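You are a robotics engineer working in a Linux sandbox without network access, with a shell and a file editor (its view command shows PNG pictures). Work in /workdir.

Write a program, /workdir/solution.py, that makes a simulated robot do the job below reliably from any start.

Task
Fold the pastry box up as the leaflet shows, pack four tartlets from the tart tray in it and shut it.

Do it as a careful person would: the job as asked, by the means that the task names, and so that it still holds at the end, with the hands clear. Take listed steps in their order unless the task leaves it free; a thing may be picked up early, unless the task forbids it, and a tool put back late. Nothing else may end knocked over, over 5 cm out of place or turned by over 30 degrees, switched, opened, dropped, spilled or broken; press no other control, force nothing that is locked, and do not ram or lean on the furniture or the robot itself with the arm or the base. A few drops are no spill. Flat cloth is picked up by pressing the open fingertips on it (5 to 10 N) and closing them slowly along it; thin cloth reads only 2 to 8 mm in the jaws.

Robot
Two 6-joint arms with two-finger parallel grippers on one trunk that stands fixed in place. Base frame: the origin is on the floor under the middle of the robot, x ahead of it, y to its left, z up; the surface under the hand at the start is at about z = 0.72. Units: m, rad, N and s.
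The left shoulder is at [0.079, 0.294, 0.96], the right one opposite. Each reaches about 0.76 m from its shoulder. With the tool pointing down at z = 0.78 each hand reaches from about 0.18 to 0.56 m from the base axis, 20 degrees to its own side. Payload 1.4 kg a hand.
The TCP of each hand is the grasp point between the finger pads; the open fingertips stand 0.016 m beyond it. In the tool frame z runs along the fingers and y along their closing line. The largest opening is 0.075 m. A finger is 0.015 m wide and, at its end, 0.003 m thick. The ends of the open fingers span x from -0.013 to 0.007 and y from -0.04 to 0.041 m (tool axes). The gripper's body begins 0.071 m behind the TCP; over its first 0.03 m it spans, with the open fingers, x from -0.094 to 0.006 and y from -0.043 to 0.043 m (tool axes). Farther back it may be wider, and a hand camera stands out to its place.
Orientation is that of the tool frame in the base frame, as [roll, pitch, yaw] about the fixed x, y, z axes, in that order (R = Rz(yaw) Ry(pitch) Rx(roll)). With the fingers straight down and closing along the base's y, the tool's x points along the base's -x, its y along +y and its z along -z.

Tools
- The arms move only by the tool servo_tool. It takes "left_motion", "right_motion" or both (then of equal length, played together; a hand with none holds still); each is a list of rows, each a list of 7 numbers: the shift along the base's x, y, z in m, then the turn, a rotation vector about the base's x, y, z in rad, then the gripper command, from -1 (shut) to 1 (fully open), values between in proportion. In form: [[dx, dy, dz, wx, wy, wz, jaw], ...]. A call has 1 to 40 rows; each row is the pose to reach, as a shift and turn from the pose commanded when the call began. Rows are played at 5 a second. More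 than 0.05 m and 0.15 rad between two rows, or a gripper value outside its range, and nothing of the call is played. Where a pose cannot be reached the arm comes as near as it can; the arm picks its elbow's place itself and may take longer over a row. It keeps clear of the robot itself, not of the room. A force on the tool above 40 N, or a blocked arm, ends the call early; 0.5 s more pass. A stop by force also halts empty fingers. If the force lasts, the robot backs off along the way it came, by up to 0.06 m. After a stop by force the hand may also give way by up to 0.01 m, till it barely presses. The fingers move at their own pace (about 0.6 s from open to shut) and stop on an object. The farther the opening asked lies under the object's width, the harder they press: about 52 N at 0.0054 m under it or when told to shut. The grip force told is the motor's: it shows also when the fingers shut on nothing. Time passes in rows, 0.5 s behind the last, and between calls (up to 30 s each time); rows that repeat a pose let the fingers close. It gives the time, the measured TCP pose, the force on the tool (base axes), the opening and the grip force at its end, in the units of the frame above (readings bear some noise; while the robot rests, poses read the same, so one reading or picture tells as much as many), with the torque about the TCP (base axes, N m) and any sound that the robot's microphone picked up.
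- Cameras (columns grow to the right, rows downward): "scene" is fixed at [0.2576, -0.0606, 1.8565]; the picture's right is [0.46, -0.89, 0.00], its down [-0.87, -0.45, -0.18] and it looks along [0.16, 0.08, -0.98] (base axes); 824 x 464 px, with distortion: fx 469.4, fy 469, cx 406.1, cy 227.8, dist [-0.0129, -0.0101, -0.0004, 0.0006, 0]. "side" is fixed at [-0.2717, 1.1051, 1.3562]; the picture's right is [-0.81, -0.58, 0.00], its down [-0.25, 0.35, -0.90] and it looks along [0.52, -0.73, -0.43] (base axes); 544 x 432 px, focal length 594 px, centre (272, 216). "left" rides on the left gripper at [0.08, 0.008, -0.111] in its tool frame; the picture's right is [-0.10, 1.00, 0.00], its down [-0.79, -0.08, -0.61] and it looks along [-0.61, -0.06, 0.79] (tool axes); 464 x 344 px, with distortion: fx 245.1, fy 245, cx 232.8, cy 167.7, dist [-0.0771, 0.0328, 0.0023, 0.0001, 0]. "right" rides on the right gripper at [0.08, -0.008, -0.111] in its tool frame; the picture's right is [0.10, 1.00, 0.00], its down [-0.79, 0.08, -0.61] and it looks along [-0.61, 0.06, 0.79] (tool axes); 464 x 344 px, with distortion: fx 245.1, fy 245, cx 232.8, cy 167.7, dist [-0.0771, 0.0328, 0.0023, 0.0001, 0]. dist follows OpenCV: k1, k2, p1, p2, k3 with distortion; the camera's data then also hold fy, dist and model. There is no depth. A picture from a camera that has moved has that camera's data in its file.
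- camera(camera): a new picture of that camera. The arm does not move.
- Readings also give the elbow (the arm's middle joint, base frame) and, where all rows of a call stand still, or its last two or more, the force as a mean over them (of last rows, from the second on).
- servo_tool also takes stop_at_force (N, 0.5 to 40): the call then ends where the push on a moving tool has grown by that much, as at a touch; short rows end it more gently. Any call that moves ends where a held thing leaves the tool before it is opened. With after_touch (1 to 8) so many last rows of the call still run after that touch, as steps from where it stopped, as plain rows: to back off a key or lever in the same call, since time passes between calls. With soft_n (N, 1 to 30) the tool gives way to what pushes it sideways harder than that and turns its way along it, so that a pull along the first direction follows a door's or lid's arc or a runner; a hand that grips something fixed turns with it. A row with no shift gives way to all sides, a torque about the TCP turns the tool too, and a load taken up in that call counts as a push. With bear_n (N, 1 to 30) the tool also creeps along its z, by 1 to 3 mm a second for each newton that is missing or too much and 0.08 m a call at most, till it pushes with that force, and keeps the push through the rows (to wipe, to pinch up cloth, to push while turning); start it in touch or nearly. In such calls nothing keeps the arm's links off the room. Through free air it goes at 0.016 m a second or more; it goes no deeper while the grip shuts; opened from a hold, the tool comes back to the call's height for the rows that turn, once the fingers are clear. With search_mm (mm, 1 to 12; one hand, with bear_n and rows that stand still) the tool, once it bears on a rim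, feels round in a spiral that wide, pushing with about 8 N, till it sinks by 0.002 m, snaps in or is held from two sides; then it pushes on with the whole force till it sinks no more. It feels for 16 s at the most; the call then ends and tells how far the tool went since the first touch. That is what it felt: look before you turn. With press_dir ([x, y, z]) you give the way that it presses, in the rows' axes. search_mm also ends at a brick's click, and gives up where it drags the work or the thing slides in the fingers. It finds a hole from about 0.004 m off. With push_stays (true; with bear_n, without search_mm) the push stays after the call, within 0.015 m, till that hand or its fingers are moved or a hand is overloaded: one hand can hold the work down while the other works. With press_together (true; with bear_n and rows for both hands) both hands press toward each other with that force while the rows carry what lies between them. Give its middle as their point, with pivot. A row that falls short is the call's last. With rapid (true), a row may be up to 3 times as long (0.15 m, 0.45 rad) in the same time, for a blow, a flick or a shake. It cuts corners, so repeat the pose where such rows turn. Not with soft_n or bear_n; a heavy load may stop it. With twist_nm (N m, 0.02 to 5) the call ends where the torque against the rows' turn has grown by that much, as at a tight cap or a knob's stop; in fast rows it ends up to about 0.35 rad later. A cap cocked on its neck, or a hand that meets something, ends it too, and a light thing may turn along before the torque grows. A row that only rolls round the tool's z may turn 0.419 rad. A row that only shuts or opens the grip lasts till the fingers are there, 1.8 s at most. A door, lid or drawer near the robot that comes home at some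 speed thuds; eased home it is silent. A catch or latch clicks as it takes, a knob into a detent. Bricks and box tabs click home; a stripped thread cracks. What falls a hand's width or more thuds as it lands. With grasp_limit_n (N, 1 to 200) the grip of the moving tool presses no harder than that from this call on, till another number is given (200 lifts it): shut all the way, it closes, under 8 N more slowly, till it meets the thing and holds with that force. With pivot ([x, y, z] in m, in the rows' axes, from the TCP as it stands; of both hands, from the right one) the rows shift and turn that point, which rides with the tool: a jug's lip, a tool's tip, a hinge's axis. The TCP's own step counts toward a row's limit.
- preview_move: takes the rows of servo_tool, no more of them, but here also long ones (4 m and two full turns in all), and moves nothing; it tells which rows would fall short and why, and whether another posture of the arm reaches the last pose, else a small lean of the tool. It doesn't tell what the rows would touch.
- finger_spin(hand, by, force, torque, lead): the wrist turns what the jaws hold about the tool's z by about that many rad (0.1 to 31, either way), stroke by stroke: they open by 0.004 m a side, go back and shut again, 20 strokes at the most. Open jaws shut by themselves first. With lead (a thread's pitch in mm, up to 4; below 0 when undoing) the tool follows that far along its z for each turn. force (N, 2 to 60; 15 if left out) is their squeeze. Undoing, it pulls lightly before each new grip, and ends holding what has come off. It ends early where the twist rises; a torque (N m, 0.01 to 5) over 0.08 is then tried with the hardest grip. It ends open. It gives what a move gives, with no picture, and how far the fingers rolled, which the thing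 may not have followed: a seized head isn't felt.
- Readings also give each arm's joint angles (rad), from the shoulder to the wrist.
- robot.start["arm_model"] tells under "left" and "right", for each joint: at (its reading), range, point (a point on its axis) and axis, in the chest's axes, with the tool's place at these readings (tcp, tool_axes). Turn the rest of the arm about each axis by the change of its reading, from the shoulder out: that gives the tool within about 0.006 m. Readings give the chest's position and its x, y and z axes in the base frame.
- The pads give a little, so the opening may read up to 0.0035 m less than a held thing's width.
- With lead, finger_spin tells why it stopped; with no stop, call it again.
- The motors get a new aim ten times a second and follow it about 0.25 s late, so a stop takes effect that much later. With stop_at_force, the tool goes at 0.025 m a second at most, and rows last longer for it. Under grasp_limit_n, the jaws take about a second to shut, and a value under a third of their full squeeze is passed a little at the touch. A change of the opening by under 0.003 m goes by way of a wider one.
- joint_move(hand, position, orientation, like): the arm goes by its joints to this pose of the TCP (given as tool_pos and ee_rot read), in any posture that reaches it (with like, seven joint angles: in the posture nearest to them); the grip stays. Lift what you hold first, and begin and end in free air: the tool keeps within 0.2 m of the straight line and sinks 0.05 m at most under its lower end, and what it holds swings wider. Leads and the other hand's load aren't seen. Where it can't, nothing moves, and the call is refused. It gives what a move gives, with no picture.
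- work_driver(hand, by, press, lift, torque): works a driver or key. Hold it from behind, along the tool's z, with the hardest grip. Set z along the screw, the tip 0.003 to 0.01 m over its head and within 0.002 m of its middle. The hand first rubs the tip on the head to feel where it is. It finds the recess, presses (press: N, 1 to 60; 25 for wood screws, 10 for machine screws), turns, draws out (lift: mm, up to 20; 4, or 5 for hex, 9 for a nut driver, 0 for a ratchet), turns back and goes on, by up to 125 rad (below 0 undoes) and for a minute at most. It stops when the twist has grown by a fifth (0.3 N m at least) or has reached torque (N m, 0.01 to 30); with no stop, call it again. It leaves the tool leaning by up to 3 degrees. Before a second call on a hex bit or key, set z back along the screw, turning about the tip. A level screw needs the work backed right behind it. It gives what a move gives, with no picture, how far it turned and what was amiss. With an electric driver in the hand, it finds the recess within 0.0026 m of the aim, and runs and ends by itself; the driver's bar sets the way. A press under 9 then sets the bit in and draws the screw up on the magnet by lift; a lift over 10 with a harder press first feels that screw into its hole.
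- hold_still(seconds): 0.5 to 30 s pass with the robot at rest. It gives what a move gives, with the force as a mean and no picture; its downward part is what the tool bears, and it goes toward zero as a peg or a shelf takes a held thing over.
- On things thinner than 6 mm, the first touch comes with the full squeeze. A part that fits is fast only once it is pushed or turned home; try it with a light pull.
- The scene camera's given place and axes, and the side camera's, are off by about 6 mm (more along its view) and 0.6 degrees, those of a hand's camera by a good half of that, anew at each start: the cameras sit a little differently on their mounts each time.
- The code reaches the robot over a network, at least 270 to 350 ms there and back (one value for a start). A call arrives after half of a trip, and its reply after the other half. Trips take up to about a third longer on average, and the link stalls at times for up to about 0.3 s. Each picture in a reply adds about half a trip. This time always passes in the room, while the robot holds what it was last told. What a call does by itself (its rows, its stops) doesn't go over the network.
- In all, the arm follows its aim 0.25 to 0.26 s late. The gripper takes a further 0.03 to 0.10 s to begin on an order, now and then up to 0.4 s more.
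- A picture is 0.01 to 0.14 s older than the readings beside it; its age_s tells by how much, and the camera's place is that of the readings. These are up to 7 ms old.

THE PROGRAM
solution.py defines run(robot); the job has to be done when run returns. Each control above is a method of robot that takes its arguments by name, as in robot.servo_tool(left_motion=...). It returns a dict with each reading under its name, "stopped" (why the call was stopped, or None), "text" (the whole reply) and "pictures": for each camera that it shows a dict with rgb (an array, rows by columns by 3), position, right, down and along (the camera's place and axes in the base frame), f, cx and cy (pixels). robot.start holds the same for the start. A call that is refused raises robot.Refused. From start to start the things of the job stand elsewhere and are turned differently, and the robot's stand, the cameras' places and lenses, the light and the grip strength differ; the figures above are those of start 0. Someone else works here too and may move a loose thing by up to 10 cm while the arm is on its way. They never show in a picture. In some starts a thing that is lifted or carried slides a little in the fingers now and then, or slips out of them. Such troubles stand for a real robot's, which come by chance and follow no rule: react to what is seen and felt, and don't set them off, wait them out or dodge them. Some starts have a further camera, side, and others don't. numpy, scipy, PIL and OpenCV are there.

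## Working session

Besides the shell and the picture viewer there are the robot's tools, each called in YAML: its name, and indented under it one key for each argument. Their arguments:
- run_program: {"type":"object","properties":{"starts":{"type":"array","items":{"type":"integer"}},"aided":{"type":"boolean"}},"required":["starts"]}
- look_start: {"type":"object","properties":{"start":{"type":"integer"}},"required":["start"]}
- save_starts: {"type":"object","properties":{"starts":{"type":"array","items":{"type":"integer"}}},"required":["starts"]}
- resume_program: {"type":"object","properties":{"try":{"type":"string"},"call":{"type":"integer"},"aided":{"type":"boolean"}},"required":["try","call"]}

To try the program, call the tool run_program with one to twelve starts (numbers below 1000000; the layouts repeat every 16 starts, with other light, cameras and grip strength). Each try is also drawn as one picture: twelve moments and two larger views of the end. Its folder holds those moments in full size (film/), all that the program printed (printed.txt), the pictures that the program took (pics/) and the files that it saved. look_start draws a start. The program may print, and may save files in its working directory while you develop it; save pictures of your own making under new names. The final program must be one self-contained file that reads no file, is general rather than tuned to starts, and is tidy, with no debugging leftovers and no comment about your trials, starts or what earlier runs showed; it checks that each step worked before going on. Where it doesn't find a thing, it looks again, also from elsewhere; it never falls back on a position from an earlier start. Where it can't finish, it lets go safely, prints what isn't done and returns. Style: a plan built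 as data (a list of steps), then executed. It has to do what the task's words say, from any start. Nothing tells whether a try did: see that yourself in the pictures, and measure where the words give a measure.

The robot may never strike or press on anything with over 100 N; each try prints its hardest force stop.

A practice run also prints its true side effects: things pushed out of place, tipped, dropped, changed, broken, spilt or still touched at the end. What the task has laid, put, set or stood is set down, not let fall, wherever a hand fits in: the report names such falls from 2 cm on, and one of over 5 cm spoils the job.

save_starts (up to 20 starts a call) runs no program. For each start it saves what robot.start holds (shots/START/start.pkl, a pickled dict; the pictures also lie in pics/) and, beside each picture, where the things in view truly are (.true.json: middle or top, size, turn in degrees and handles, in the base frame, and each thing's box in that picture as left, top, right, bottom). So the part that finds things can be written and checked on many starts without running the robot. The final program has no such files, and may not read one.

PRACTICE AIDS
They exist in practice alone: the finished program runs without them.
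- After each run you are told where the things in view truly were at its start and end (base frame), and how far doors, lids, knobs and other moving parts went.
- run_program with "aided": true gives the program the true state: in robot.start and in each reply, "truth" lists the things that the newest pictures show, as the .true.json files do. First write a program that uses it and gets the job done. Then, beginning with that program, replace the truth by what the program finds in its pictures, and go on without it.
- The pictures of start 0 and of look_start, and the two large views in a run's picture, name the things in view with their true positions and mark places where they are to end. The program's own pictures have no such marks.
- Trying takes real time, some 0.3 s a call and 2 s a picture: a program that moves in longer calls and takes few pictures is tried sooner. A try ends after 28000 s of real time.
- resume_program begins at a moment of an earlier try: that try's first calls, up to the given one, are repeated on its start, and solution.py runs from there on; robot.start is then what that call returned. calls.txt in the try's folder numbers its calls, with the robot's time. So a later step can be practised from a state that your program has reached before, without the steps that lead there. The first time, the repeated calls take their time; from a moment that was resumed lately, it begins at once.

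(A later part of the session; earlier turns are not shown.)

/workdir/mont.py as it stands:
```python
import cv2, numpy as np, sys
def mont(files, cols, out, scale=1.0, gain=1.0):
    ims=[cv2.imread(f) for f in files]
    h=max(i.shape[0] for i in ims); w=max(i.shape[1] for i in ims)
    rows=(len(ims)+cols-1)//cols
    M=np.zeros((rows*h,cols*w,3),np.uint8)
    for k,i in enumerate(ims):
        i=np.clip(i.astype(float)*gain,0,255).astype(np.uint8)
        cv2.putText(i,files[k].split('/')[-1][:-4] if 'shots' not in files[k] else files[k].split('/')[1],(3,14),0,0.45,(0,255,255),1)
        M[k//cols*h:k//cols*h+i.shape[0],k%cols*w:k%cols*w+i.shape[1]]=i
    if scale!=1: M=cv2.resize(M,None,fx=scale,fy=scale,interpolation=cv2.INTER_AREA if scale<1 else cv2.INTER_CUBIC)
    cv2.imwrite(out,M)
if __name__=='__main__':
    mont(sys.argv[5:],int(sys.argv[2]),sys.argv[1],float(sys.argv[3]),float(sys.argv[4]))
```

```bash
cd /workdir; ls -R runs | head -70; head -40 runs/002_start0/printed.txt | cut -c1-600; cat runs/002_start0/calls.txt | head -8; python3 mont.py v/a.png 4 1 1.7 runs/002_start0/pics/*.png
```

```text
runs:
002_start0

runs/002_start0:
calls.txt
film
film.png
pics
printed.txt
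solution.py

runs/002_start0/film:
00_0s.png
01_6s.png
02_6s.png
03_11s.png
04_17s.png
05_17s.png
06_22s.png
07_22s.png
08_28s.png
09_35s.png
10_35s.png
11_38s.png

runs/002_start0/pics:
000_left.json
000_left.png
000_right.json
000_right.png
000_scene.json
000_scene.png
000_side.json
000_side.png
003_left.json
003_left.png
006_left.json
006_left.png
008_left.json
008_left.png
011_left.json
011_left.png
012_side.json
012_side.png
014_left.json
014_left.png
015_side.json
015_side.png
034_right.json
034_right.png
036_right.json
036_right.png
/workdir/runs/002_start0 ['.link', 'solution.py', 'printed.txt', 'pics'] True ['Refused', '__class__', '__delattr__', '__dict__', '__dir__', '__doc__', '__eq__', '__firstlineno__', '__format__', '__ge__', '__getattr__', '__getattribute__', '__getstate__', '__gt__', '__hash__', '__init__', '__init_subclass__', '__le__', '__lt__', '__module__', '__ne__', '__new__', '__reduce__', '__reduce_ex__', '__repr__', '__setattr__', '__sizeof__', '__static_attributes__', '__str__', '__subclasshook__', '__weakref__', '_answer', '_n', 'start']
left [0.35 0.2  0.9 ] err [-0.3  0.2  2.7] [ 0.2 -0.3  0.2] None [] 0.95 [1.8, -0.5, 1.2] 1.1
time_s: 1.1
left_tool_pos: [0.3497, 0.2002, 0.9027]
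left_ee_rot: [3.138, 0.005, -3.138]
left_contact_force: [1.8, -0.5, 1.2]
left_ft_torque: [0.01, 0.02, 0.04]
left_gripper_width: 0.0752
left_grip_force: 0.0
left_joint angles: [0.291, 0.325, 0.0, 1.754, 1.059, 1.574, 0.297]
left_elbow: [0.1612, 0.272, 1.2092]
right_tool_pos: [0.2738, -0.4481, 1.003]
right_ee_rot: [-3.122, 0.003, 3.14]
right_contact_force: [0.5, 0.8, -0.6]
right_ft_torque: [-0.05, 0.02, 0.0]
right_gripper_width: 0.0751
right_grip_force: 0.1
right_joint angles: [-0.515, 0.087, 0.0, 1.644, 1.398, 1.585, -0.511]
right_elbow: [0.0946, -0.3223, 1.2236]
left joints allow a turn about the tool's z of: [2.443, -1.745]
chest position: [-0.0, 0.0, 0.9599]
chest axes: [[1.0, 0.0, 0.0], [0.0, 1.0, 0.0], [0.0, 0.0, 1.0]]
[{'name': 'pastry box', 'centre': [0.398, 0.245, 0.721], 'size': [0.163, 0.173, 0.003], 'yaw': 11.0, 'tilt': 0, 'foot_top_z': [0.72, 0.723]}, {'name': 'tartlet', 'centre': [0.358, -0.016, 0.733], 'size': [0.054, 0.054, 0.018], 'yaw': -123.0, 'tilt': 0, 'foot_top_z': [0.724, 0.742]}, {'name': 'pastry box inside', 'top': [0.397, 0.246, 0.723], 'size': [0.136, 0.136], 'yaw': 11.0}, {'name': 'tartlet', 'centre': [0.554, -0.133, 0.733], 'size': [0.054, 0.054, 0.018], 'yaw': -54.0, 'tilt': 0, 'foot_top_z': [0.724, 0.742]}, {'name': 'tartlet', 'centre': [0.427, -0.051, 0.733], 'size': [0.054, 0.054, 
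left [0.4  0.25 0.9 ] err [-1.3 -1.9 -1.1] [-0.3  0.7 -0.2] None [] 1.3 [-1.4, 1.0, -1.6] 3.0
left [0.5  0.3  0.85] err [-0.8  0.7  1.2] [ 0.2 -0.3  0.1] None [] 1.42 [-5.1, -0.6, 0.5] 5.5
left [0.35 0.2  0.85] err [ 1.1  2.  -0.9] [0.3 0.1 0.2] None [] 1.63 [-3.5, 0.4, 0.0] 8.4
left [0.35 0.4  0.8 ] err [-2.6  0.3  0.7] [0.6 0.5 0.4] None [] 1.59 [-1.6, -0.6, 0.2] 11.2
left [0.35 0.4  0.8 ] err [-0.9 -0.1  0.7] [-0.   0.1 -0. ] None [] 0.99 [0.3, 0.3, 0.3] 13.7
left [0.36 0.4  0.8 ] err [-0.4  1.5  0.3] [ 0.2 -0.3 -0.1] None [] 0.94 [-1.4, 0.1, -0.5] 15.8
left [0.37 0.4  0.8 ] err [-0.2  1.   0.5] [ 0.2 -0.3 -0.1] None [] 0.83 [-3.3, -1.1, 0.1] 16.9
left [0.36 0.4  0.8 ] err [-1.5 -0.6 -2. ] [-0.1  0.7  0. ] None [] 1.66 [0.4, 0.3, -0.8] 18.0
left [0.35 0.4  0.8 ] err [-1.6 -1.1 -1. ] [-0.1  0.7  0. ] None [] 0.97 [0.6, 1.1, -0.4] 19.0
left [0.35 0.41 0.8 ] err [-2.3 -0.6 -0.3] [-0.   0.4  0.1] None [] 0.82 [-0.8, -0.1, 0.4] 20.1
left [0.35 0.42 0.8 ] err [ 0.3 -0.3  1.1] [ 0.2 -0.2  0.1] None [] 0.79 [-0.6, -0.6, 0.1] 21.1
left [0.35 0.41 0.8 ] err [1.2 1.9 0.4] [ 0.2 -0.  -0.1] None [] 0.81 [2.3, 1.7, -1.8] 22.2
left [0.35 0.4  0.8 ] err [-2.1  0.7 -2. ] [-0.1  0.8 -0.2] None [] 1.48 [0.8, 0.3, -0.3] 23.3
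left [0.35 0.4  0.81] err [-2.1  0.5 -2.8] [ 0.   0.6 -0.2] None [] 0.74 [-0.2, 0.9, -0.7] 24.4
left [0.35 0.4  0.82] err [-0.8  1.2 -3.2] [-0.   0.4 -0.2] None [] 0.71 [-1.2, 0.2, -1.0] 25.4
left [0.35 0.4  0.81] err [1.2 1.7 2.8] [ 0.2 -0.3 -0.2] None [] 0.77 [0.2, -0.8, 1.1] 26.5
left [0.35 0.4  0.8 ] err [-0.2  0.9  2.1] [ 0.1  0.1 -0.2] None [] 0.71 [-1.4, 0.5, 0.8] 27.5
1 1.1 s servo_tool
2 3.0 s servo_tool
3 3.3 s camera
4 5.5 s servo_tool
5 5.8 s camera
6 8.4 s servo_tool
7 8.7 s camera
8 11.2 s servo_tool
```

View /workdir/v/a.png

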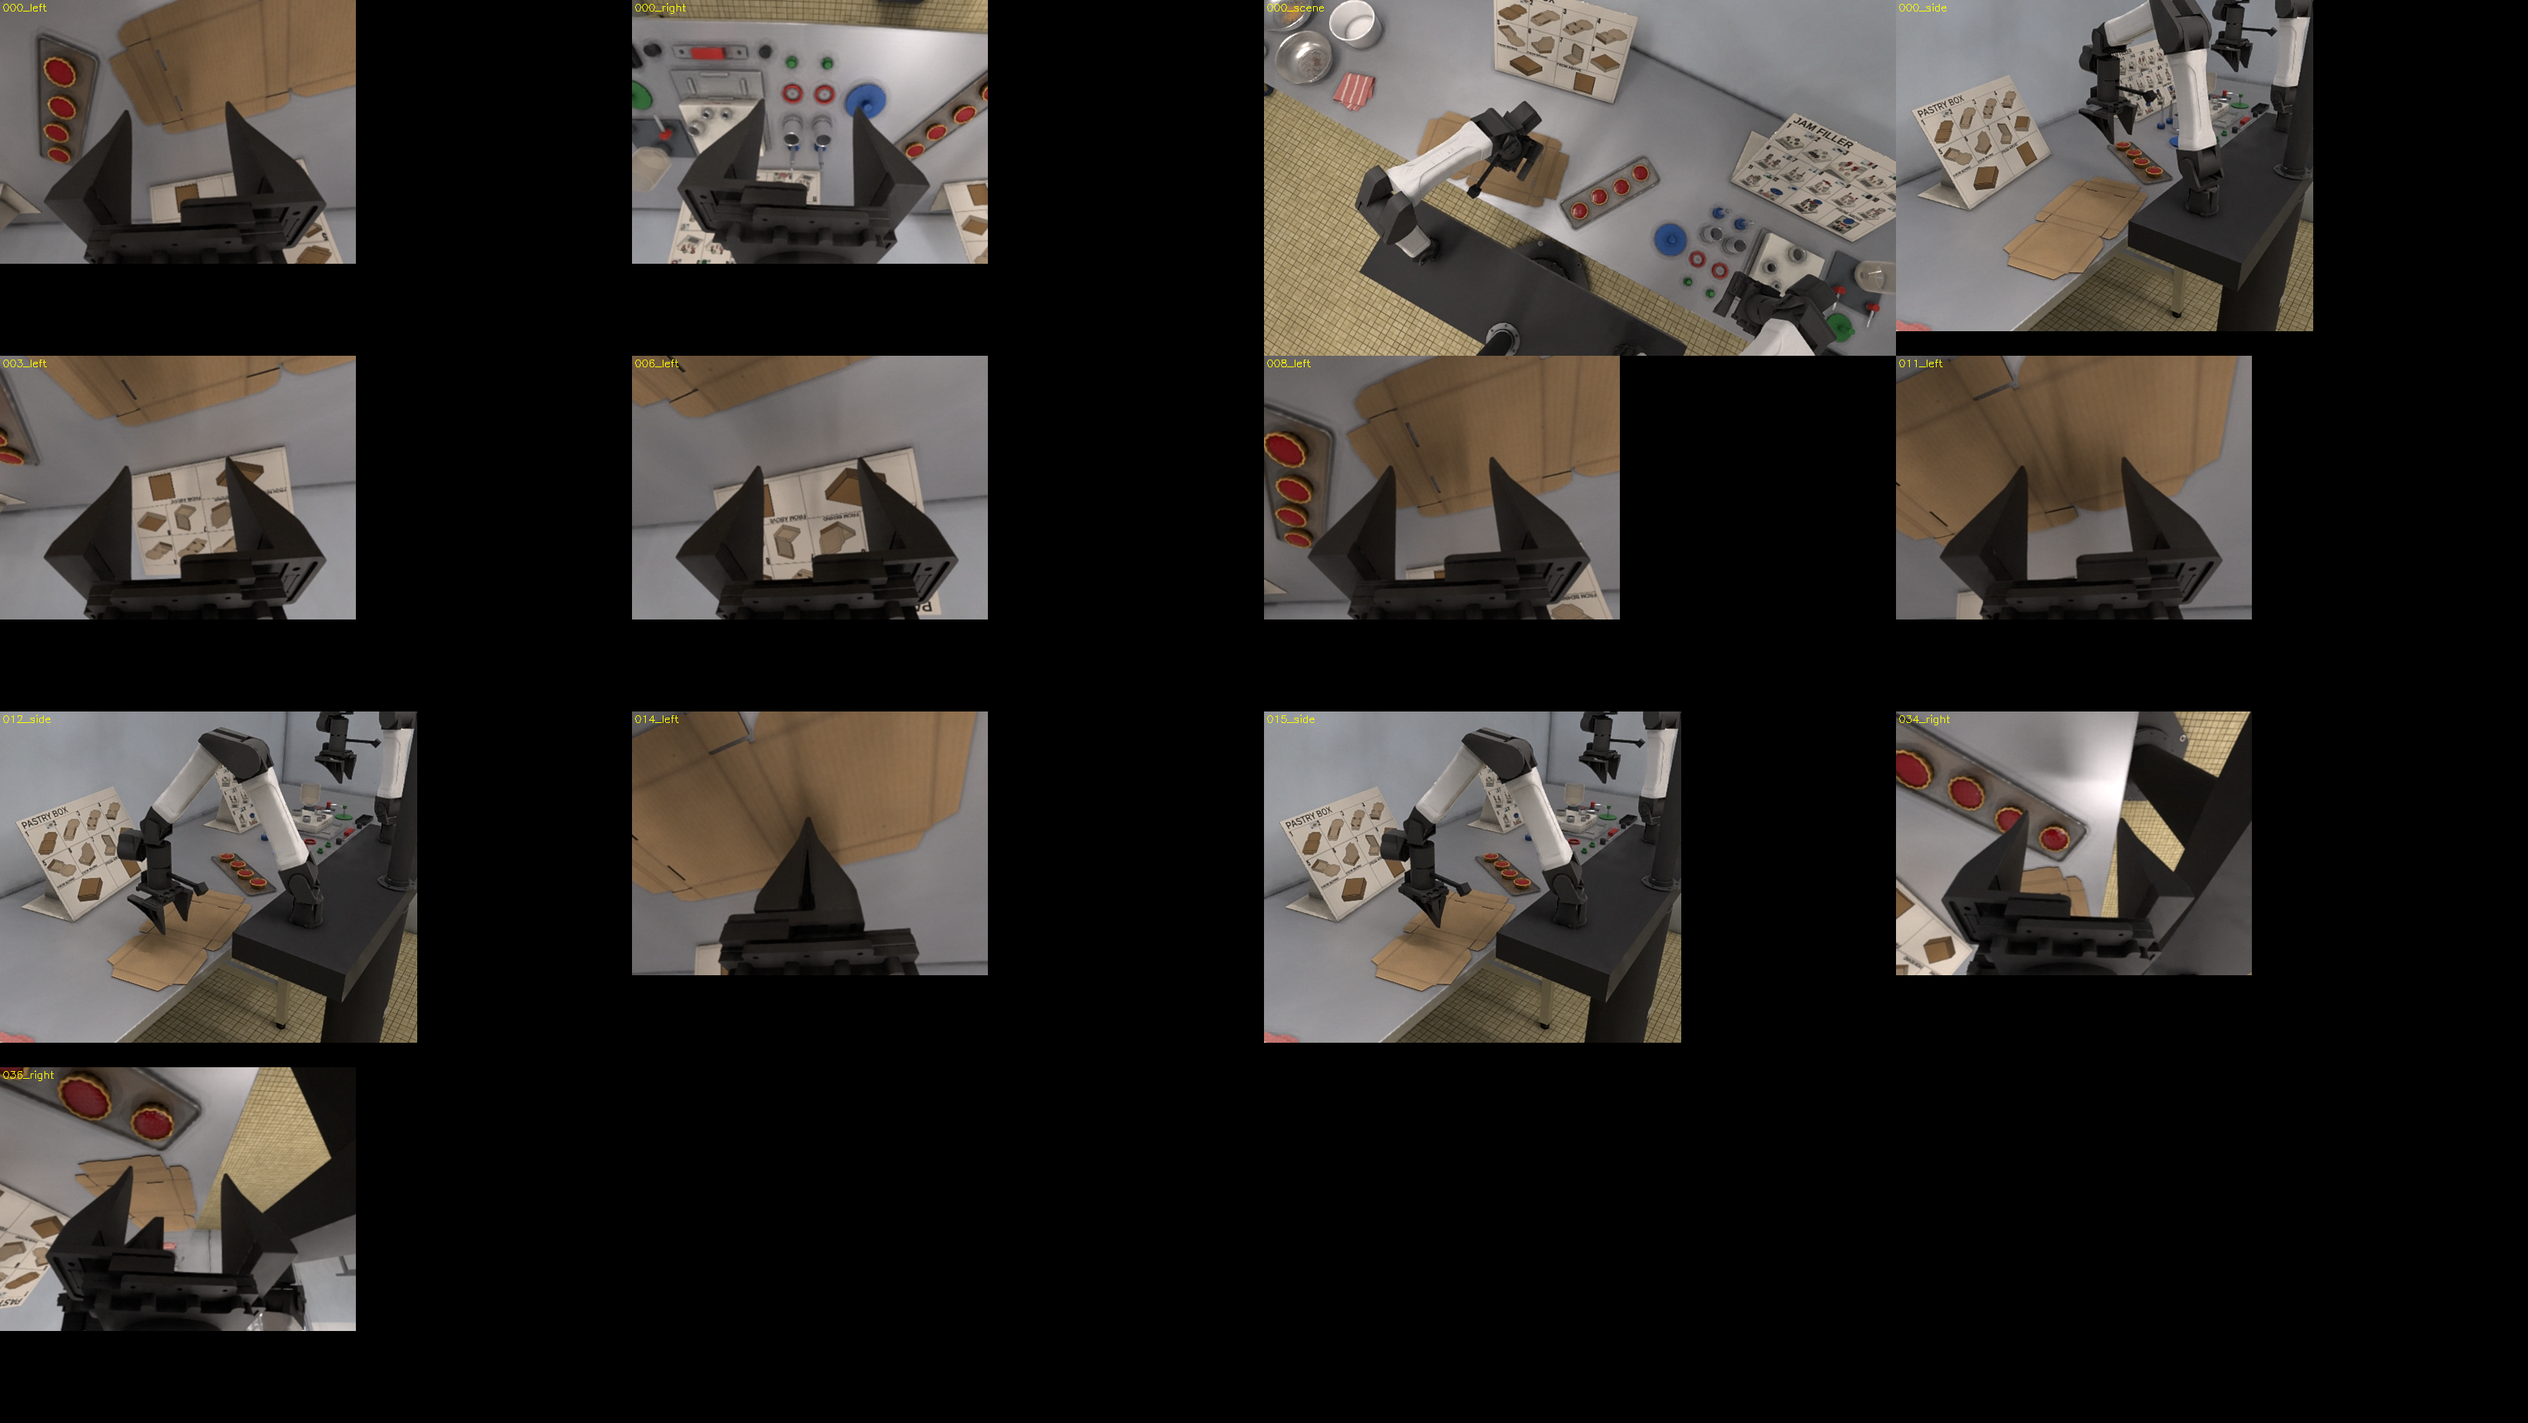

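```bash
cd /workdir; python3 - <<'E'
import cv2,numpy as np
print(cv2.imread('runs/002_start0/film/05_17s.png').shape,cv2.imread('runs/002_start0/film.png').shape)
a=cv2.imread('runs/002_start0/pics/012_side.png')[120:310,130:300]
b=cv2.imread('runs/002_start0/pics/015_side.png')[120:310,130:300]
c=cv2.imread('shots/6/pics/000_side.png')[0:190,340:530]
M=np.hstack([a,b,c]); M=cv2.resize(M,None,fx=3,fy=3,interpolation=cv2.INTER_CUBIC)
M=(255*(M/255.)**0.5).astype(np.uint8)
f=cv2.imread('runs/002_start0/film/05_17s.png')
f=cv2.copyMakeBorder(f,0,0,0,M.shape[1]-f.shape[1],0)
cv2.imwrite('v/a.png',np.vstack([M,f]))
E
```

```text
(400, 640, 3) (1000, 1280, 3)
```

View /workdir/v/a.png

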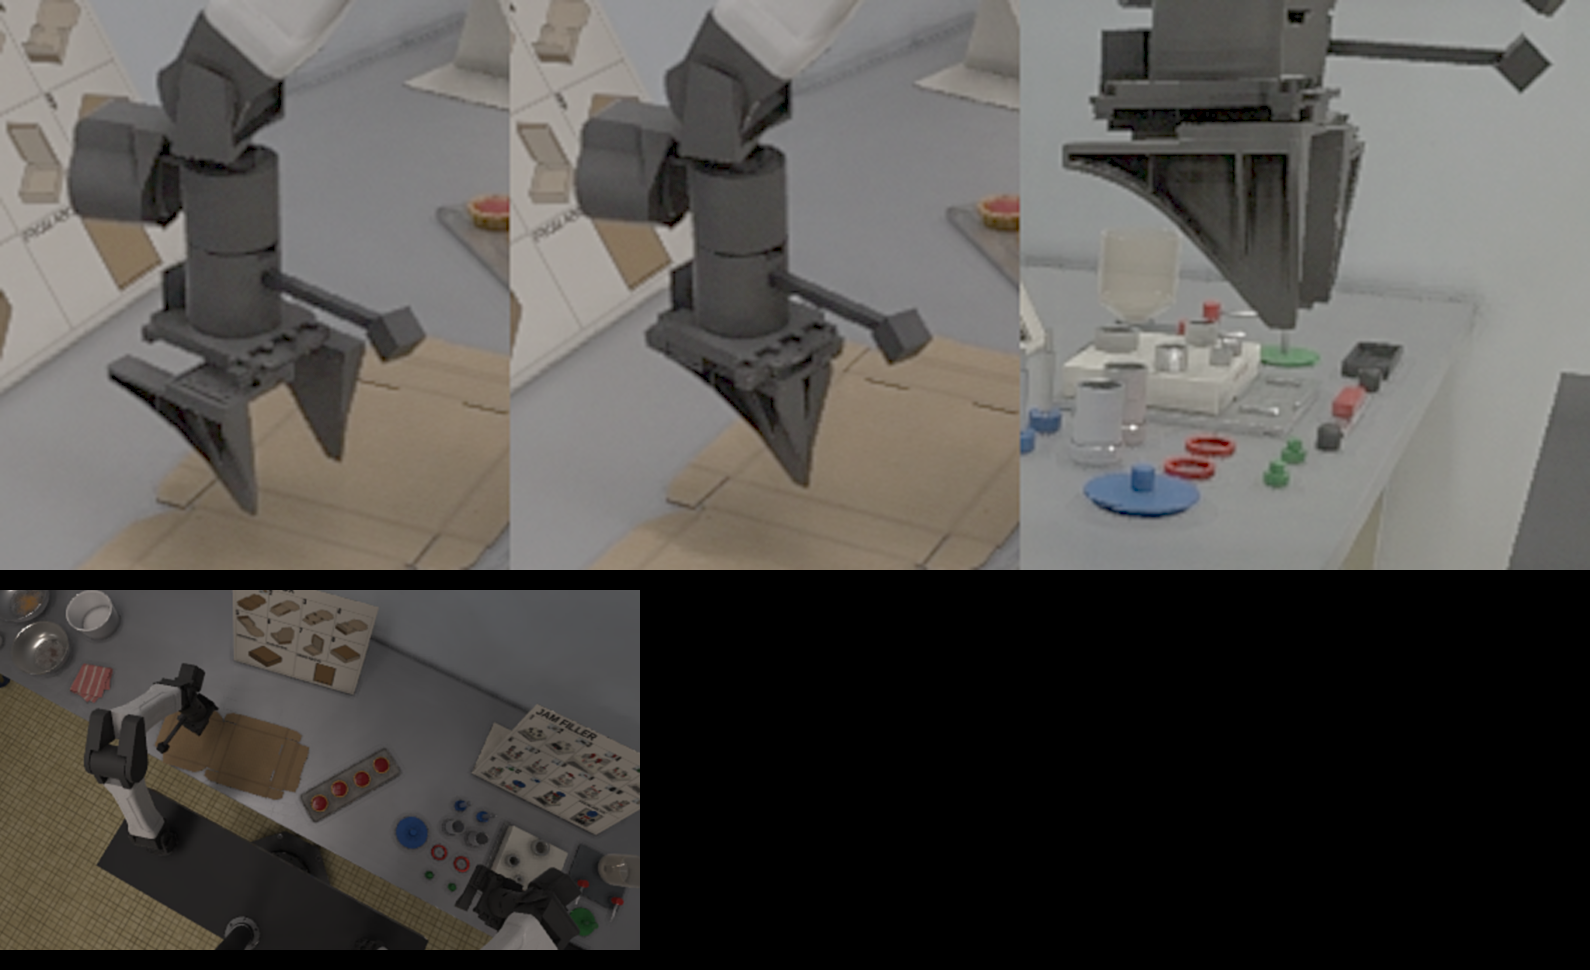

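```bash
cd /workdir; cat > dv.py <<'E'
import json,cv2,numpy as np,pickle
def load(f):
    c=json.load(open(f+'.json')); c={k:(np.array(v) if isinstance(v,list) else v) for k,v in c.items()}
    c['rgb']=cv2.imread(f+'.png')[:,:,::-1].copy(); return c
def proj(c,P):
    Q=(np.asarray(P)-c['position'])@np.array([c['right'],c['down'],c['along']]).T
    x=Q[...,0]/Q[...,2]; y=Q[...,1]/Q[...,2]
    k1,k2,p1,p2,k3=c.get('dist',np.zeros(5)); r=x*x+y*y; g=1+k1*r+k2*r*r+k3*r**3
    return np.stack([c['f']*(x*g+2*p1*x*y+p2*(r+2*x*x))+c['cx'],c.get('fy',c['f'])*(y*g+p1*(r+2*y*y)+2*p2*x*y)+c['cy']],-1)
def Rz(a): return np.array([[np.cos(a),-np.sin(a),0],[np.sin(a),np.cos(a),0],[0,0,1]])
def truebox(s):
    d=json.load(open(f'/workdir/shots/{s%16}/pics/000_scene.true.json')); b=d['things'][0]
    return np.array(b['centre']),np.radians(b['yaw'])
E
python3 - <<'E'
from dv import *
ims=[]
for s in (6,8,9,12,14,15,3):
    c=load(f'shots/{s}/pics/000_scene'); p,a=truebox(s)
    X,Y=np.meshgrid(np.arange(-.14,.14,.0005),np.arange(-.19,.34,.0005),indexing='ij')
    P=np.stack([X,Y,0*X+0.002],-1)@Rz(a).T+p
    uv=proj(c,P).astype(np.float32)
    im=cv2.remap(c['rgb'],uv[...,0],uv[...,1],cv2.INTER_CUBIC).astype(np.float32)
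    ims.append(im)
def feat(im): 
    return cv2.GaussianBlur(np.clip(((im[...,0]-im[...,2])/(im.sum(-1)+10)-0.03)*6,0,1).astype(np.float32),(0,0),3)
out=[]
for im in ims:
    W=np.eye(2,3,dtype=np.float32)
    _,W=cv2.findTransformECC(feat(ims[1]),feat(im),W,cv2.MOTION_AFFINE,(3,200,1e-6)); print(W.round(3).ravel())
    out.append((W,im))
Wm=np.mean([w for w,_ in out],0)
st=[]
for W,im in out:
    W3=np.vstack([W,[0,0,1]])@np.linalg.inv(np.vstack([Wm,[0,0,1]]))
    im=cv2.warpAffine(im,W3[:2],im.shape[1::-1],flags=cv2.WARP_INVERSE_MAP|cv2.INTER_CUBIC); st.append(im/im[200:360,300:460].mean())
M=np.clip(np.median(st,0)*130,0,255).astype(np.uint8)[:,:,::-1].copy()
M=cv2.resize(M,None,fx=1.5,fy=1.5,interpolation=cv2.INTER_CUBIC)
for y in np.arange(-.18,.34,.02):
    u=int((y+.19)*3000); cv2.line(M,(u,0),(u,8),(0,255,255)); cv2.putText(M,'%d'%round(y*1000),(u-12,20),0,.4,(0,255,255))
for x in np.arange(-.12,.13,.02):
    u=int((x+.14)*3000); cv2.line(M,(0,u),(8,u),(0,255,255)); cv2.putText(M,'%d'%round(x*1000),(10,u+4),0,.4,(0,255,255))
cv2.imwrite('v/a.png',M)
E
```

```text
[ 1.0020e+00  7.0000e-03  1.0397e+01 -1.0000e-02  1.0090e+00 -2.5200e-01]
[ 1. -0.  0. -0.  1.  0.]
[ 9.820e-01  6.000e-03  3.242e+00 -1.000e-03  9.850e-01 -3.552e+00]
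[ 1.0120e+00 -7.0000e-03 -2.1366e+01  5.0000e-03  1.0180e+00 -2.3956e+01]
[9.9100e-01 1.0000e-03 2.0375e+01 3.0000e-03 9.8400e-01 3.1211e+01]
[  1.007   0.02  -14.743  -0.025   1.013  -6.215]
[ 1.0000e+00  8.0000e-03 -1.3754e+01 -8.0000e-03  9.9800e-01 -2.4920e+01]
```

View /workdir/v/a.png

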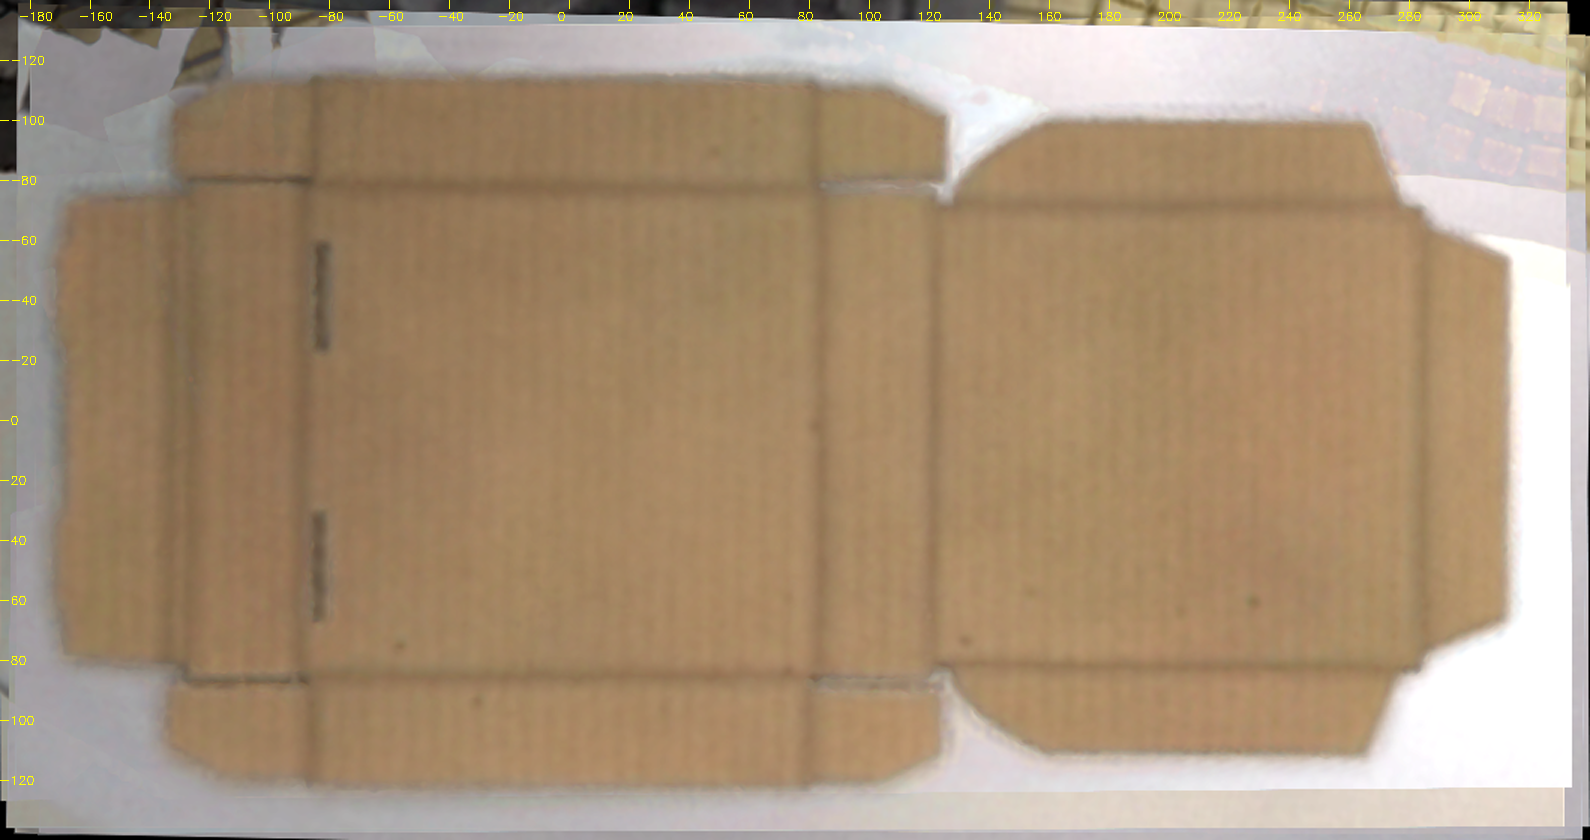

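```bash
cd /workdir; cat > lib.py <<'E'
import numpy as np, time, sys
from scipy.spatial.transform import Rotation as Ro
np.set_printoptions(precision=4,suppress=True,linewidth=200)
def rv(v): return Ro.from_rotvec(v).as_matrix()
def logR(R): return Ro.from_matrix(R).as_rotvec()
def Rz(a): return rv([0,0,a])
D=np.radians
def tool(head,pitch=0,roll=0):
    """head: heading (deg) of the tool's x; pitch>0: top leans toward the camera side; roll>0: top leans to the tool's +y"""
    return Rz(D(head))@rv([0,D(pitch),0])@rv([D(roll),0,0])@np.diag([1,-1,-1.])
TIP=np.array([-0.003,0,0.016])
SH={'left side':'LS','right side':'RS','left front ear':'LFE','right front ear':'RFE','left back ear':'LBE','right back ear':'RBE','front wall':'FW','wall top':'WT','inner wall':'IW','back wall':'BW','lid':'LID','left lid wing':'LW','right lid wing':'RW'}
class B:
    def __init__(s,r):
        s.r=r; s.last=r.start; s.ang={}; s.box=None
        s.cmd={h:s.pose(h) for h in('left','right')}
        s.jaw={h:(-1 if s.last[h+'_gripper_width']<0.003 else min(1,s.last[h+'_gripper_width']/0.0375-1)) for h in('left','right')}
        s.tr(); s.setbox()
    def tr(s):
        s.now={}
        for t in s.last.get('truth',[]) or []:
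            if t['name']=='pastry box': s.box=t
            elif 'now' in t and 'pastry' in t['name']: k=t['name'][11:]; s.now[SH.get(k,k)]=t['now']
        s.ang.update(s.now)
    def setbox(s,c=None,yaw=None):
        s.c=np.array(s.box['centre'] if c is None else c); s.c[2]=0.72; s.Rb=Rz(D(s.box['yaw'] if yaw is None else yaw))
    def pose(s,h): return np.array(s.last[h+'_tool_pos']),Ro.from_euler('xyz',s.last[h+'_ee_rot']).as_matrix()
    def W(s,p,R,pt=TIP):
        "point of the tool at p (mm, box frame) -> tcp pose"
        R=s.Rb@R
        return s.c+s.Rb@np.array(p)/1000-R@pt,R
    def tip(s,h,pt=TIP):
        p,R=s.pose(h); return s.Rb.T@(p+R@pt-s.c)*1000
    def sync(s,h): s.cmd[h]=s.pose(h)
    def rows(s,h,poses,step,jaw):
        p0,R0=s.cmd[h]; pa,Ra,ja=p0,R0,s.jaw[h]; rows=[]
        for P in poses:
            p,R=P[:2]; j=P[2] if len(P)>2 else (ja if jaw is None else jaw)
            if len(P)<3: ja=j
            w=logR(R@Ra.T); n=int(max(np.linalg.norm(p-pa)/step,np.linalg.norm(w)/0.13))+1
            for k in range(1,n+1):
                rows.append([float(x) for x in list(pa+(p-pa)*k/n-p0)+list(logR(rv(w*k/n)@Ra@R0.T))+[ja+(j-ja)*k/n]])
            pa,Ra,ja=p,R,j
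        s.cmd[h]=(pa,Ra); s.jaw[h]=ja
        return rows
    def go(s,h,*poses,jaw=None,step=0.035,say='',pt=TIP,**kw):
        rows=s.rows(h,poses,step,jaw)
        s.last=s.r.servo_tool(**{h+'_motion':rows},**kw); s.tr(); s.say(h,say,pt)
        if s.last['stopped'] or 'bear_n' in kw: s.sync(h)
    def both(s,L,R,step=0.035,say='',jaw=None,**kw):
        a=s.rows('left',L,step,jaw); b=s.rows('right',R,step,jaw); n=max(len(a),len(b))
        a+=[a[-1]]*(n-len(a)); b+=[b[-1]]*(n-len(b))
        s.last=s.r.servo_tool(left_motion=a,right_motion=b,**kw); s.tr(); s.say('left',say); s.say('right',say)
    def say(s,h,say='',pt=TIP):
        q,Q=s.pose(h); p,R=s.cmd[h]; b=s.box
        snd=[l for l in s.last['text'].split('\n') if not l.startswith(('left_','right_','time_s','chest','left joints','right joints'))]
        print(f"{s.last['time_s']:.0f}s {say} {h[0]} tip",s.tip(h,pt).round(1),'err',(s.Rb.T@(q-p)*1000).round(1),np.degrees(s.Rb.T@logR(Q@R.T)).round(1),'F',(s.Rb.T@s.last[h+'_contact_force']).round(1),'w%.1f'%(s.last[h+'_gripper_width']*1000),'| box',(s.Rb.T@(b['centre']-s.c)*1000).round(0),b['yaw'],b['tilt'],' '.join(f'{k}{v:.0f}' for k,v in s.now.items() if abs(v)>0.9),s.last['stopped'] or '',' '.join(snd)[:200])
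    def pic(s,*cams):
        for c in cams:
            r=s.r.camera(camera=c); s.last=dict(s.last,truth=r.get('truth')); s.tr()
        return r
E
cat > solution.py <<'E'
import sys; sys.path.insert(0,'/workdir')
from lib import *
def run(robot):
    b=B(robot); W=b.W
    RL=tool(100,20); RR=tool(-110,25)
    b.both([W([-135,60,60],RL)],[W([20,-70,60],RR)],jaw=-1)
    b.pic('left','right','side')
    for z in (15,10,6,3,0,-3,-6,-9): b.go('right',W([20,-70,z],RR),say=f'z{z}')
    for z in (15,10,6,3,0,-3,-6): b.go('left',W([-135,60,z],RL),say=f'z{z}')
    b.pic('left','side')
    for x in (-128,-122,-118,-114): b.go('left',W([x,60,-3],RL),say=f'x{x}',step=0.003)
    b.pic('left','side')
    for a in (10,20,30,45,60,75,90):
        b.go('left',W([-81.5-33*np.cos(D(a)),60,-3+30*np.sin(D(a))],RL),say=f'a{a}',step=0.003)
        if a in(30,60,90): b.pic('left','side')
    b.go('left',W([-135,60,30],RL),step=0.01)
    b.pic('left','side')
E
```

```text
(no output)
```

run_program:
  starts: [9]
  aided: true

```text
start 9: the program ran to its end; ended at 44 s after 43 calls; force stops 0; side effects: tart box is still touched; picture: runs/003_start9/film.png
truly, at the start (base frame, m): pastry box middle [0.423, 0.003, 0.721], turned 8.0 degrees; tartlet middle [0.617, -0.223, 0.733], turned 126.0 degrees; pastry box inside top [0.423, 0.005, 0.723], turned 8.0 degrees; tartlet middle [0.541, -0.232, 0.733], turned 149.0 degrees; tartlet middle [0.689, -0.198, 0.733], turned 103.0 degrees; tartlet middle [0.468, -0.257, 0.733], turned 172.0 degrees; pastry box left front ear middle [0.338, -0.115, 0.721], turned to 0.0 degrees (shut 90.0, open 0.0); pastry box left side middle [0.324, -0.01, 0.721], turned to 0.0 degrees (shut 90.0, open 0.0); pastry box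 left back ear middle [0.31, 0.094, 0.721], turned to 0.0 degrees (shut 90.0, open 0.0); pastry box inner wall middle [0.443, -0.144, 0.721], turned to 0.0 degrees (shut 90.0, open 0.0); pastry box wall top middle [0.44, -0.123, 0.721], turned to 0.0 degrees (shut 90.0, open 0.0); pastry box front wall middle [0.437, -0.101, 0.721], turned to -0.0 degrees (shut 90.0, open 0.0); pastry box back wall middle [0.409, 0.108, 0.721], turned to -0.0 degrees (shut 90.0, open 0.0); pastry box left lid wing middle [0.305, 0.197, 0.721], turned to 0.0 degrees (shut 90.0, open 0.0); pastry box lid middle [0.395, 0.207, 0.721], turned to 0.0 degrees (shut 90.0, open 0.0); tart tray middle [0.579, -0.227, 0.724], turned 103.0 degrees
truly, at the end (base frame, m): pastry box middle [0.423, 0.004, 0.722], turned 8.0 degrees; tartlet middle [0.617, -0.223, 0.733], turned 126.0 degrees; pastry box inside top [0.423, 0.006, 0.723], turned 8.0 degrees; tartlet middle [0.541, -0.232, 0.733], turned 149.0 degrees; tartlet middle [0.689, -0.198, 0.733], turned 103.0 degrees; tartlet middle [0.468, -0.257, 0.733], turned 172.0 degrees; pastry box front wall middle [0.438, -0.1, 0.722], turned to 0.0 degrees (shut 90.0, open 0.0); pastry box wall top middle [0.44, -0.122, 0.722], turned to -0.0 degrees (shut 90.0, open 0.0); pastry box left back ear middle [0.311, 0.094, 0.722], turned to -0.0 degrees (shut 90.0, open 0.0); pastry box inner wall middle [0.443, -0.143, 0.722], turned to -0.0 degrees (shut 90.0, open 0.0); pastry box right front ear middle [0.537, -0.088, 0.722], turned to 0.0 degrees (shut 90.0, open 0.0); pastry box left side middle [0.324, -0.01, 0.722], turned to 0.0 degrees (shut 90.0, open 0.0); pastry box right side middle [0.523, 0.017, 0.722], turned to 0.0 degrees (shut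 90.0, open 0.0); pastry box left front ear middle [0.339, -0.115, 0.722], turned to 0.0 degrees (shut 90.0, open 0.0); pastry box back wall middle [0.409, 0.108, 0.722], turned to -0.0 degrees (shut 90.0, open 0.0); pastry box left lid wing middle [0.306, 0.198, 0.722], turned to -0.0 degrees (shut 90.0, open 0.0)
truly, parts that move: pastry box left front ear turns from 90 (shut) to 0 (open) degrees: 0 at the start, 0 to 0 on the way, 0 at the end; pastry box left side turns from 90 (shut) to 0 (open) degrees: 0 at the start, 0 to 0 on the way, 0 at the end; pastry box left back ear turns from 90 (shut) to 0 (open) degrees: 0 at the start, 0 to 0 on the way, -0 at the end; pastry box inner wall turns from 90 (shut) to 0 (open) degrees: 0 at the start, 0 to 0 on the way, -0 at the end; pastry box wall top turns from 90 (shut) to 0 (open) degrees: 0 at the start, 0 to 0 on the way, -0 at the end; pastry box front wall turns from 90 (shut) to 0 (open) degrees: -0 at the start, -0 to -0 on the way, 0 at the end; pastry box back wall turns from 90 (shut) to 0 (open) degrees: -0 at the start, -0 to -0 on the way, -0 at the end; pastry box left lid wing turns from 90 (shut) to 0 (open) degrees: 0 at the start, 0 to 0 on the way, -0 at the end
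0 0   
13s z-9 r tip [ 20.2 -70.7   7.8] err [ 0.1 -0.7 16.8] [-0.1 -0.1 -0.2] F [-3.4 -1.4  7.6] w0.0 | box [0. 0. 1.] 8.0 0   
14s z15 l tip [-134.1   58.3   17.3] err [ 0.8 -1.6  2.3] [-0.2 -0.2  0.3] F [-1.5  1.2  1.2] w0.1 | box [0. 0. 1.] 8.0 0   
15s z10 l tip [-134.5   58.1   12.3] err [ 0.4 -1.9  2.3] [-0.2 -0.2  0.2] F [-0.  -1.5 -0.7] w0.1 | box [0. 0. 1.] 8.0 0   
16s z6 l tip [-134.2   58.5    7.8] err [ 0.7 -1.4  1.8] [-0.2 -0.2  0.2] F [-0.1 -0.2  0. ] w0.1 | box [0. 0. 1.] 8.0 0   
18s z3 l tip [-134.2   58.3    5.4] err [ 0.7 -1.6  2.4] [-0.2 -0.2  0.3] F [0.  0.2 0.5] w0.1 | box [0. 0. 1.] 8.0 0   
19s z0 l tip [-134.6   58.8    2.2] err [ 0.3 -1.2  2.2] [-0.2 -0.2  0.2] F [-1.4 -0.6  1. ] w0.1 | box [0. 0. 1.] 8.0 0   
20s z-3 l tip [-134.2   58.7   -0.2] err [ 0.7 -1.2  2.8] [-0.2 -0.2  0.2] F [-1.5  0.1  0.9] w0.1 | box [0. 1. 1.] 8.0 0   
21s z-6 l tip [-134.3   58.6   -4. ] err [ 0.6 -1.3  2. ] [-0.2 -0.2  0.2] F [-0.6  1.   0.9] w0.1 | box [0. 1. 1.] 8.0 0   
23s x-128 l tip [-127.8   59.8   -2.5] err [ 0.2 -0.1  0.5] [-0.2 -0.2  0.2] F [-0.1  1.1  0.3] w0.1 | box [0. 1. 1.] 8.0 0   
24s x-122 l tip [-124.8   60.    -2. ] err [-2.7  0.1  1. ] [-0.3  0.3 -0. ] F [-2.   0.2  1.3] w0.1 | box [0. 1. 1.] 8.0 0   
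26s x-118 l tip [-124.4   60.3   -2. ] err [-6.1  0.4  1. ] [-0.2  1.1 -0.1] F [-2.8  0.6  0.4] w0.1 | box [0. 1. 1.] 8.0 0   
27s x-114 l tip [-124.1   60.2   -1.9] err [-9.7  0.2  1.1] [-0.1  1.8 -0.3] F [-2.9 -0.2  1.4] w0.1 | box [0. 1. 1.] 8.0 0   
29s a10 l tip [-123.8   60.4   -1. ] err [-9.3  0.4 -3.2] [-0.   1.8 -0.3] F [-2.7 -0.4 -1.1] w0.1 | box [0. 1. 1.] 8.0 0   
31s a20 l tip [-123.4   61.8    1.6] err [-10.3   1.7  -5.6] [ 0.3  2.2 -0.2] F [-0.7 -0.2 -2. ] w0.1 | box [0. 1. 1.] 8.0 0   
32s a30 l tip [-118.7   61.7    8.3] err [-8.1  1.7 -3.7] [-0.   1.8 -0.1] F [-0.6 -0.3 -0.1] w0.1 | box [0. 1. 2.] 8.0 0   
34s a45 l tip [-109.8   59.4   15.2] err [-4.7 -0.5 -3. ] [-0.5  1.1 -0.2] F [-0.4 -0.  -1. ] w0.1 | box [0. 1. 2.] 8.0 0   
36s a60 l tip [-102.6   59.4   20.2] err [-4.3 -0.5 -2.8] [-0.4  1.1 -0.1] F [-0.7  0.2 -1.2] w0.1 | box [0. 1. 2.] 8.0 0   
38s a75 l tip [-92.4  58.8  25.2] err [-2.2 -1.1 -0.8] [-0.5  0.6 -0.1] F [-0.3  0.6  0.4] w0.1 | box [0. 1. 2.] 8.0 0   
40s a90 l tip [-82.7  58.1  28.7] err [-1.1 -1.7  1.6] [-0.7  0.2  0. ] F [-0.2  0.  -1.7] w0.1 | box [0. 1. 2.] 8.0 0   
43s  l tip [-135.7   61.1   28.5] err [-0.6  1.1 -1.5] [ 0.1  0.6 -0. ] F [ 0.4 -1.9 -1.3] w0.1 | box [0. 1. 2.] 8.0 0
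```

```bash
cd /workdir; head -10 runs/003_start9/printed.txt | cut -c1-150; cat > show.py <<'E'
import cv2,numpy as np,sys,glob,os
# show.py run pattern cols scale [x0 y0 x1 y1]
run=sys.argv[1]; run=sorted(glob.glob('/workdir/runs/*'))[-1] if run=='-' else glob.glob(f'/workdir/runs/{int(run):03d}_*')[0]
fs=[]
for pat in sys.argv[2].split(','): fs+=sorted(glob.glob(f'{run}/pics/*{pat}*.png'))
if os.environ.get('N'): fs=eval('fs['+os.environ['N']+']')
cols=int(sys.argv[3]); sc=float(sys.argv[4]); crop=[int(a) for a in sys.argv[5:9]]
ims=[]
for f in fs:
    i=cv2.imread(f)
    if crop: i=i[crop[1]:crop[3],crop[0]:crop[2]]
    i=cv2.resize(i,None,fx=sc,fy=sc,interpolation=cv2.INTER_CUBIC if sc>1 else cv2.INTER_AREA)
    i=(255*np.clip(i/np.percentile(i,99.5),0,1)**0.75).astype(np.uint8)
    cv2.putText(i,os.path.basename(f)[:-4],(3,14),0,0.45,(0,255,255),1); ims.append(i)
h=max(i.shape[0] for i in ims); w=max(i.shape[1] for i in ims)
M=np.zeros(((len(ims)+cols-1)//cols*h,min(cols,len(ims))*w,3),np.uint8)
for k,i in enumerate(ims): M[k//cols*h:k//cols*h+i.shape[0],k%cols*w:k%cols*w+i.shape[1]]=i
cv2.imwrite('/workdir/v/a.png',M); print(len(ims),M.shape)
E
N=1:7 python3 show.py - left 3 1
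```

```text
3s  l tip [-134.2   58.6   61.9] err [ 0.7 -1.3  1.9] [-0.2 -0.2  0.2] F [ 0.7 -2.8 -1.1] w0.1 | box [0. 0. 1.] 8.0 0   
3s  r tip [ 19.5 -72.3  61.4] err [-0.6 -2.3  1.4] [ 0.1 -0.1 -0.4] F [ 2.2 -0.7  0. ] w0.0 | box [0. 0. 1.] 8.0 0   
6s z15 r tip [ 20.2 -70.1  17.3] err [ 0.2 -0.1  2.3] [-0.  -0.1 -0.1] F [-1.2 -0.9  0.7] w0.0 | box [0. 0. 1.] 8.0 0   
7s z10 r tip [ 20.7 -70.5  13.1] err [ 0.7 -0.5  3.1] [-0.1 -0.2 -0.2] F [-0.2 -0.7  0.9] w0.0 | box [0. 0. 1.] 8.0 0   
8s z6 r tip [ 20.2 -70.7   8.8] err [ 0.1 -0.6  2.9] [-0.2 -0.  -0.1] F [-0.8 -0.5  1. ] w0.0 | box [0. 0. 1.] 8.0 0   
9s z3 r tip [ 20.2 -70.7   8.8] err [ 0.1 -0.7  5.8] [-0.1 -0.1 -0.2] F [-0.2 -0.9  2.5] w0.0 | box [0. 0. 1.] 8.0 0   
10s z0 r tip [ 20.2 -70.5   8.7] err [ 0.2 -0.5  8.7] [ 0.  -0.1 -0.1] F [ 0.7 -0.8  4.1] w0.0 | box [0. 0. 1.] 8.0 0   
11s z-3 r tip [ 20.3 -70.7   8.5] err [ 0.2 -0.6 11.5] [-0.  -0.1 -0.3] F [-1.  -1.1  4.8] w0.0 | box [0. 0. 1.] 8.0 0   
12s z-6 r tip [ 20.2 -70.7   8.1] err [ 0.1 -0.7 14.1] [-0.1 -0.1 -0.2] F [-1.6 -0.2  6. ] w0.0 | box [0. 0. 1.] 8.0 0   
13s z-9 r tip [ 20.2 -70.7   7.8] err [ 0.1 -0.7 16.8] [-0.1 -0.1 -0.2] F [-3.4 -1.4  7.6] w0.0 | box [0. 0. 1.] 8.0 0   
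6 (688, 1392, 3)
```

View /workdir/v/a.png

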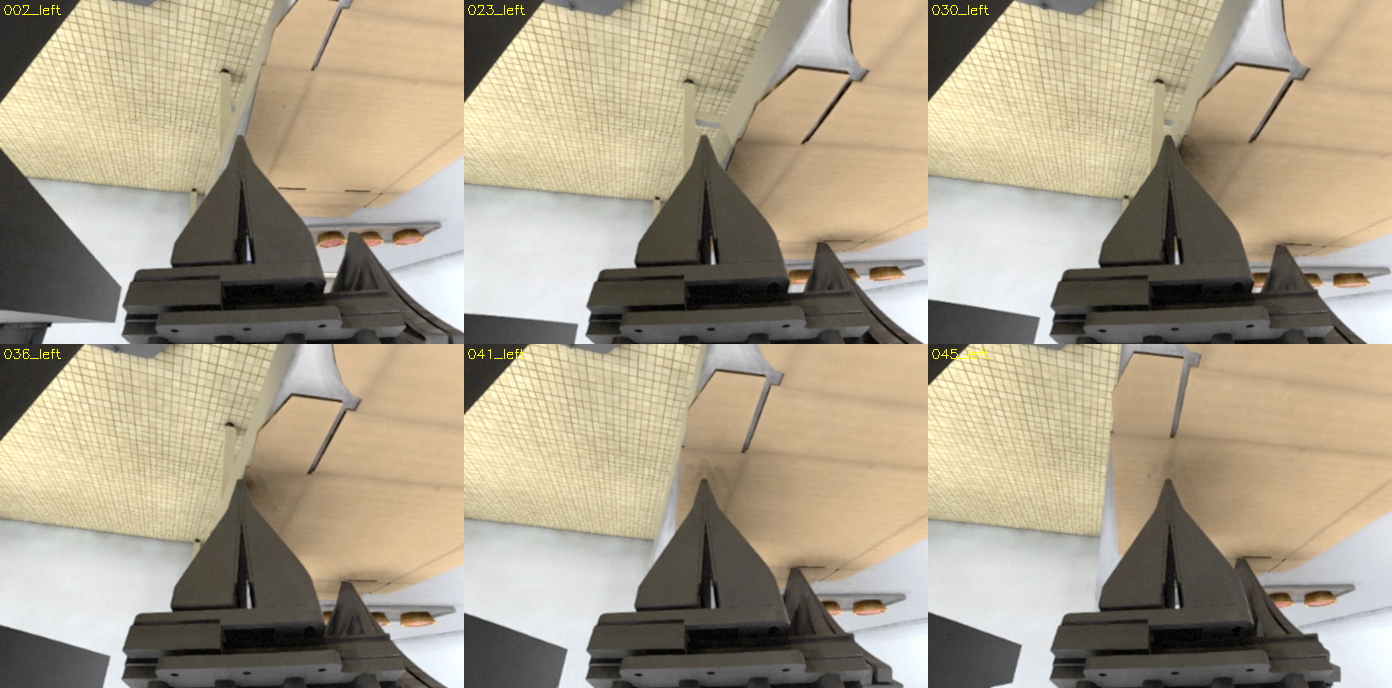

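```bash
cd /workdir; cat > solution.py <<'E'
import sys; sys.path.insert(0,'/workdir')
from lib import *
def run(robot):
    b=B(robot); W=b.W
    RL=tool(90,25,20); 
    F=np.array([-0.003,0.0375,0.016])
    b.go('left',W([-30,60,70],tool(90,25,0)),W([140,60,30],RL,F),jaw=1,pt=F)
    b.pic('left')
    for z in (10,3,-3): b.go('left',W([135,60,z],RL,F),say=f'z{z}',pt=F)
    for x in (122,114,106): b.go('left',W([x,60,-3],RL,F),say=f'x{x}',step=0.003,pt=F)
    b.pic('left','side')
    for a in (10,20,30,45,60,75,90):
        b.go('left',W([81.5+25*np.cos(D(a)),60,-3+30*np.sin(D(a))],RL,F),say=f'a{a}',step=0.003,pt=F)
        if a in(30,60,90): b.pic('left','side')
    b.go('left',W([135,60,30],RL,F),step=0.01,pt=F)
    b.pic('left','side')
E
```

```text
(no output)
```

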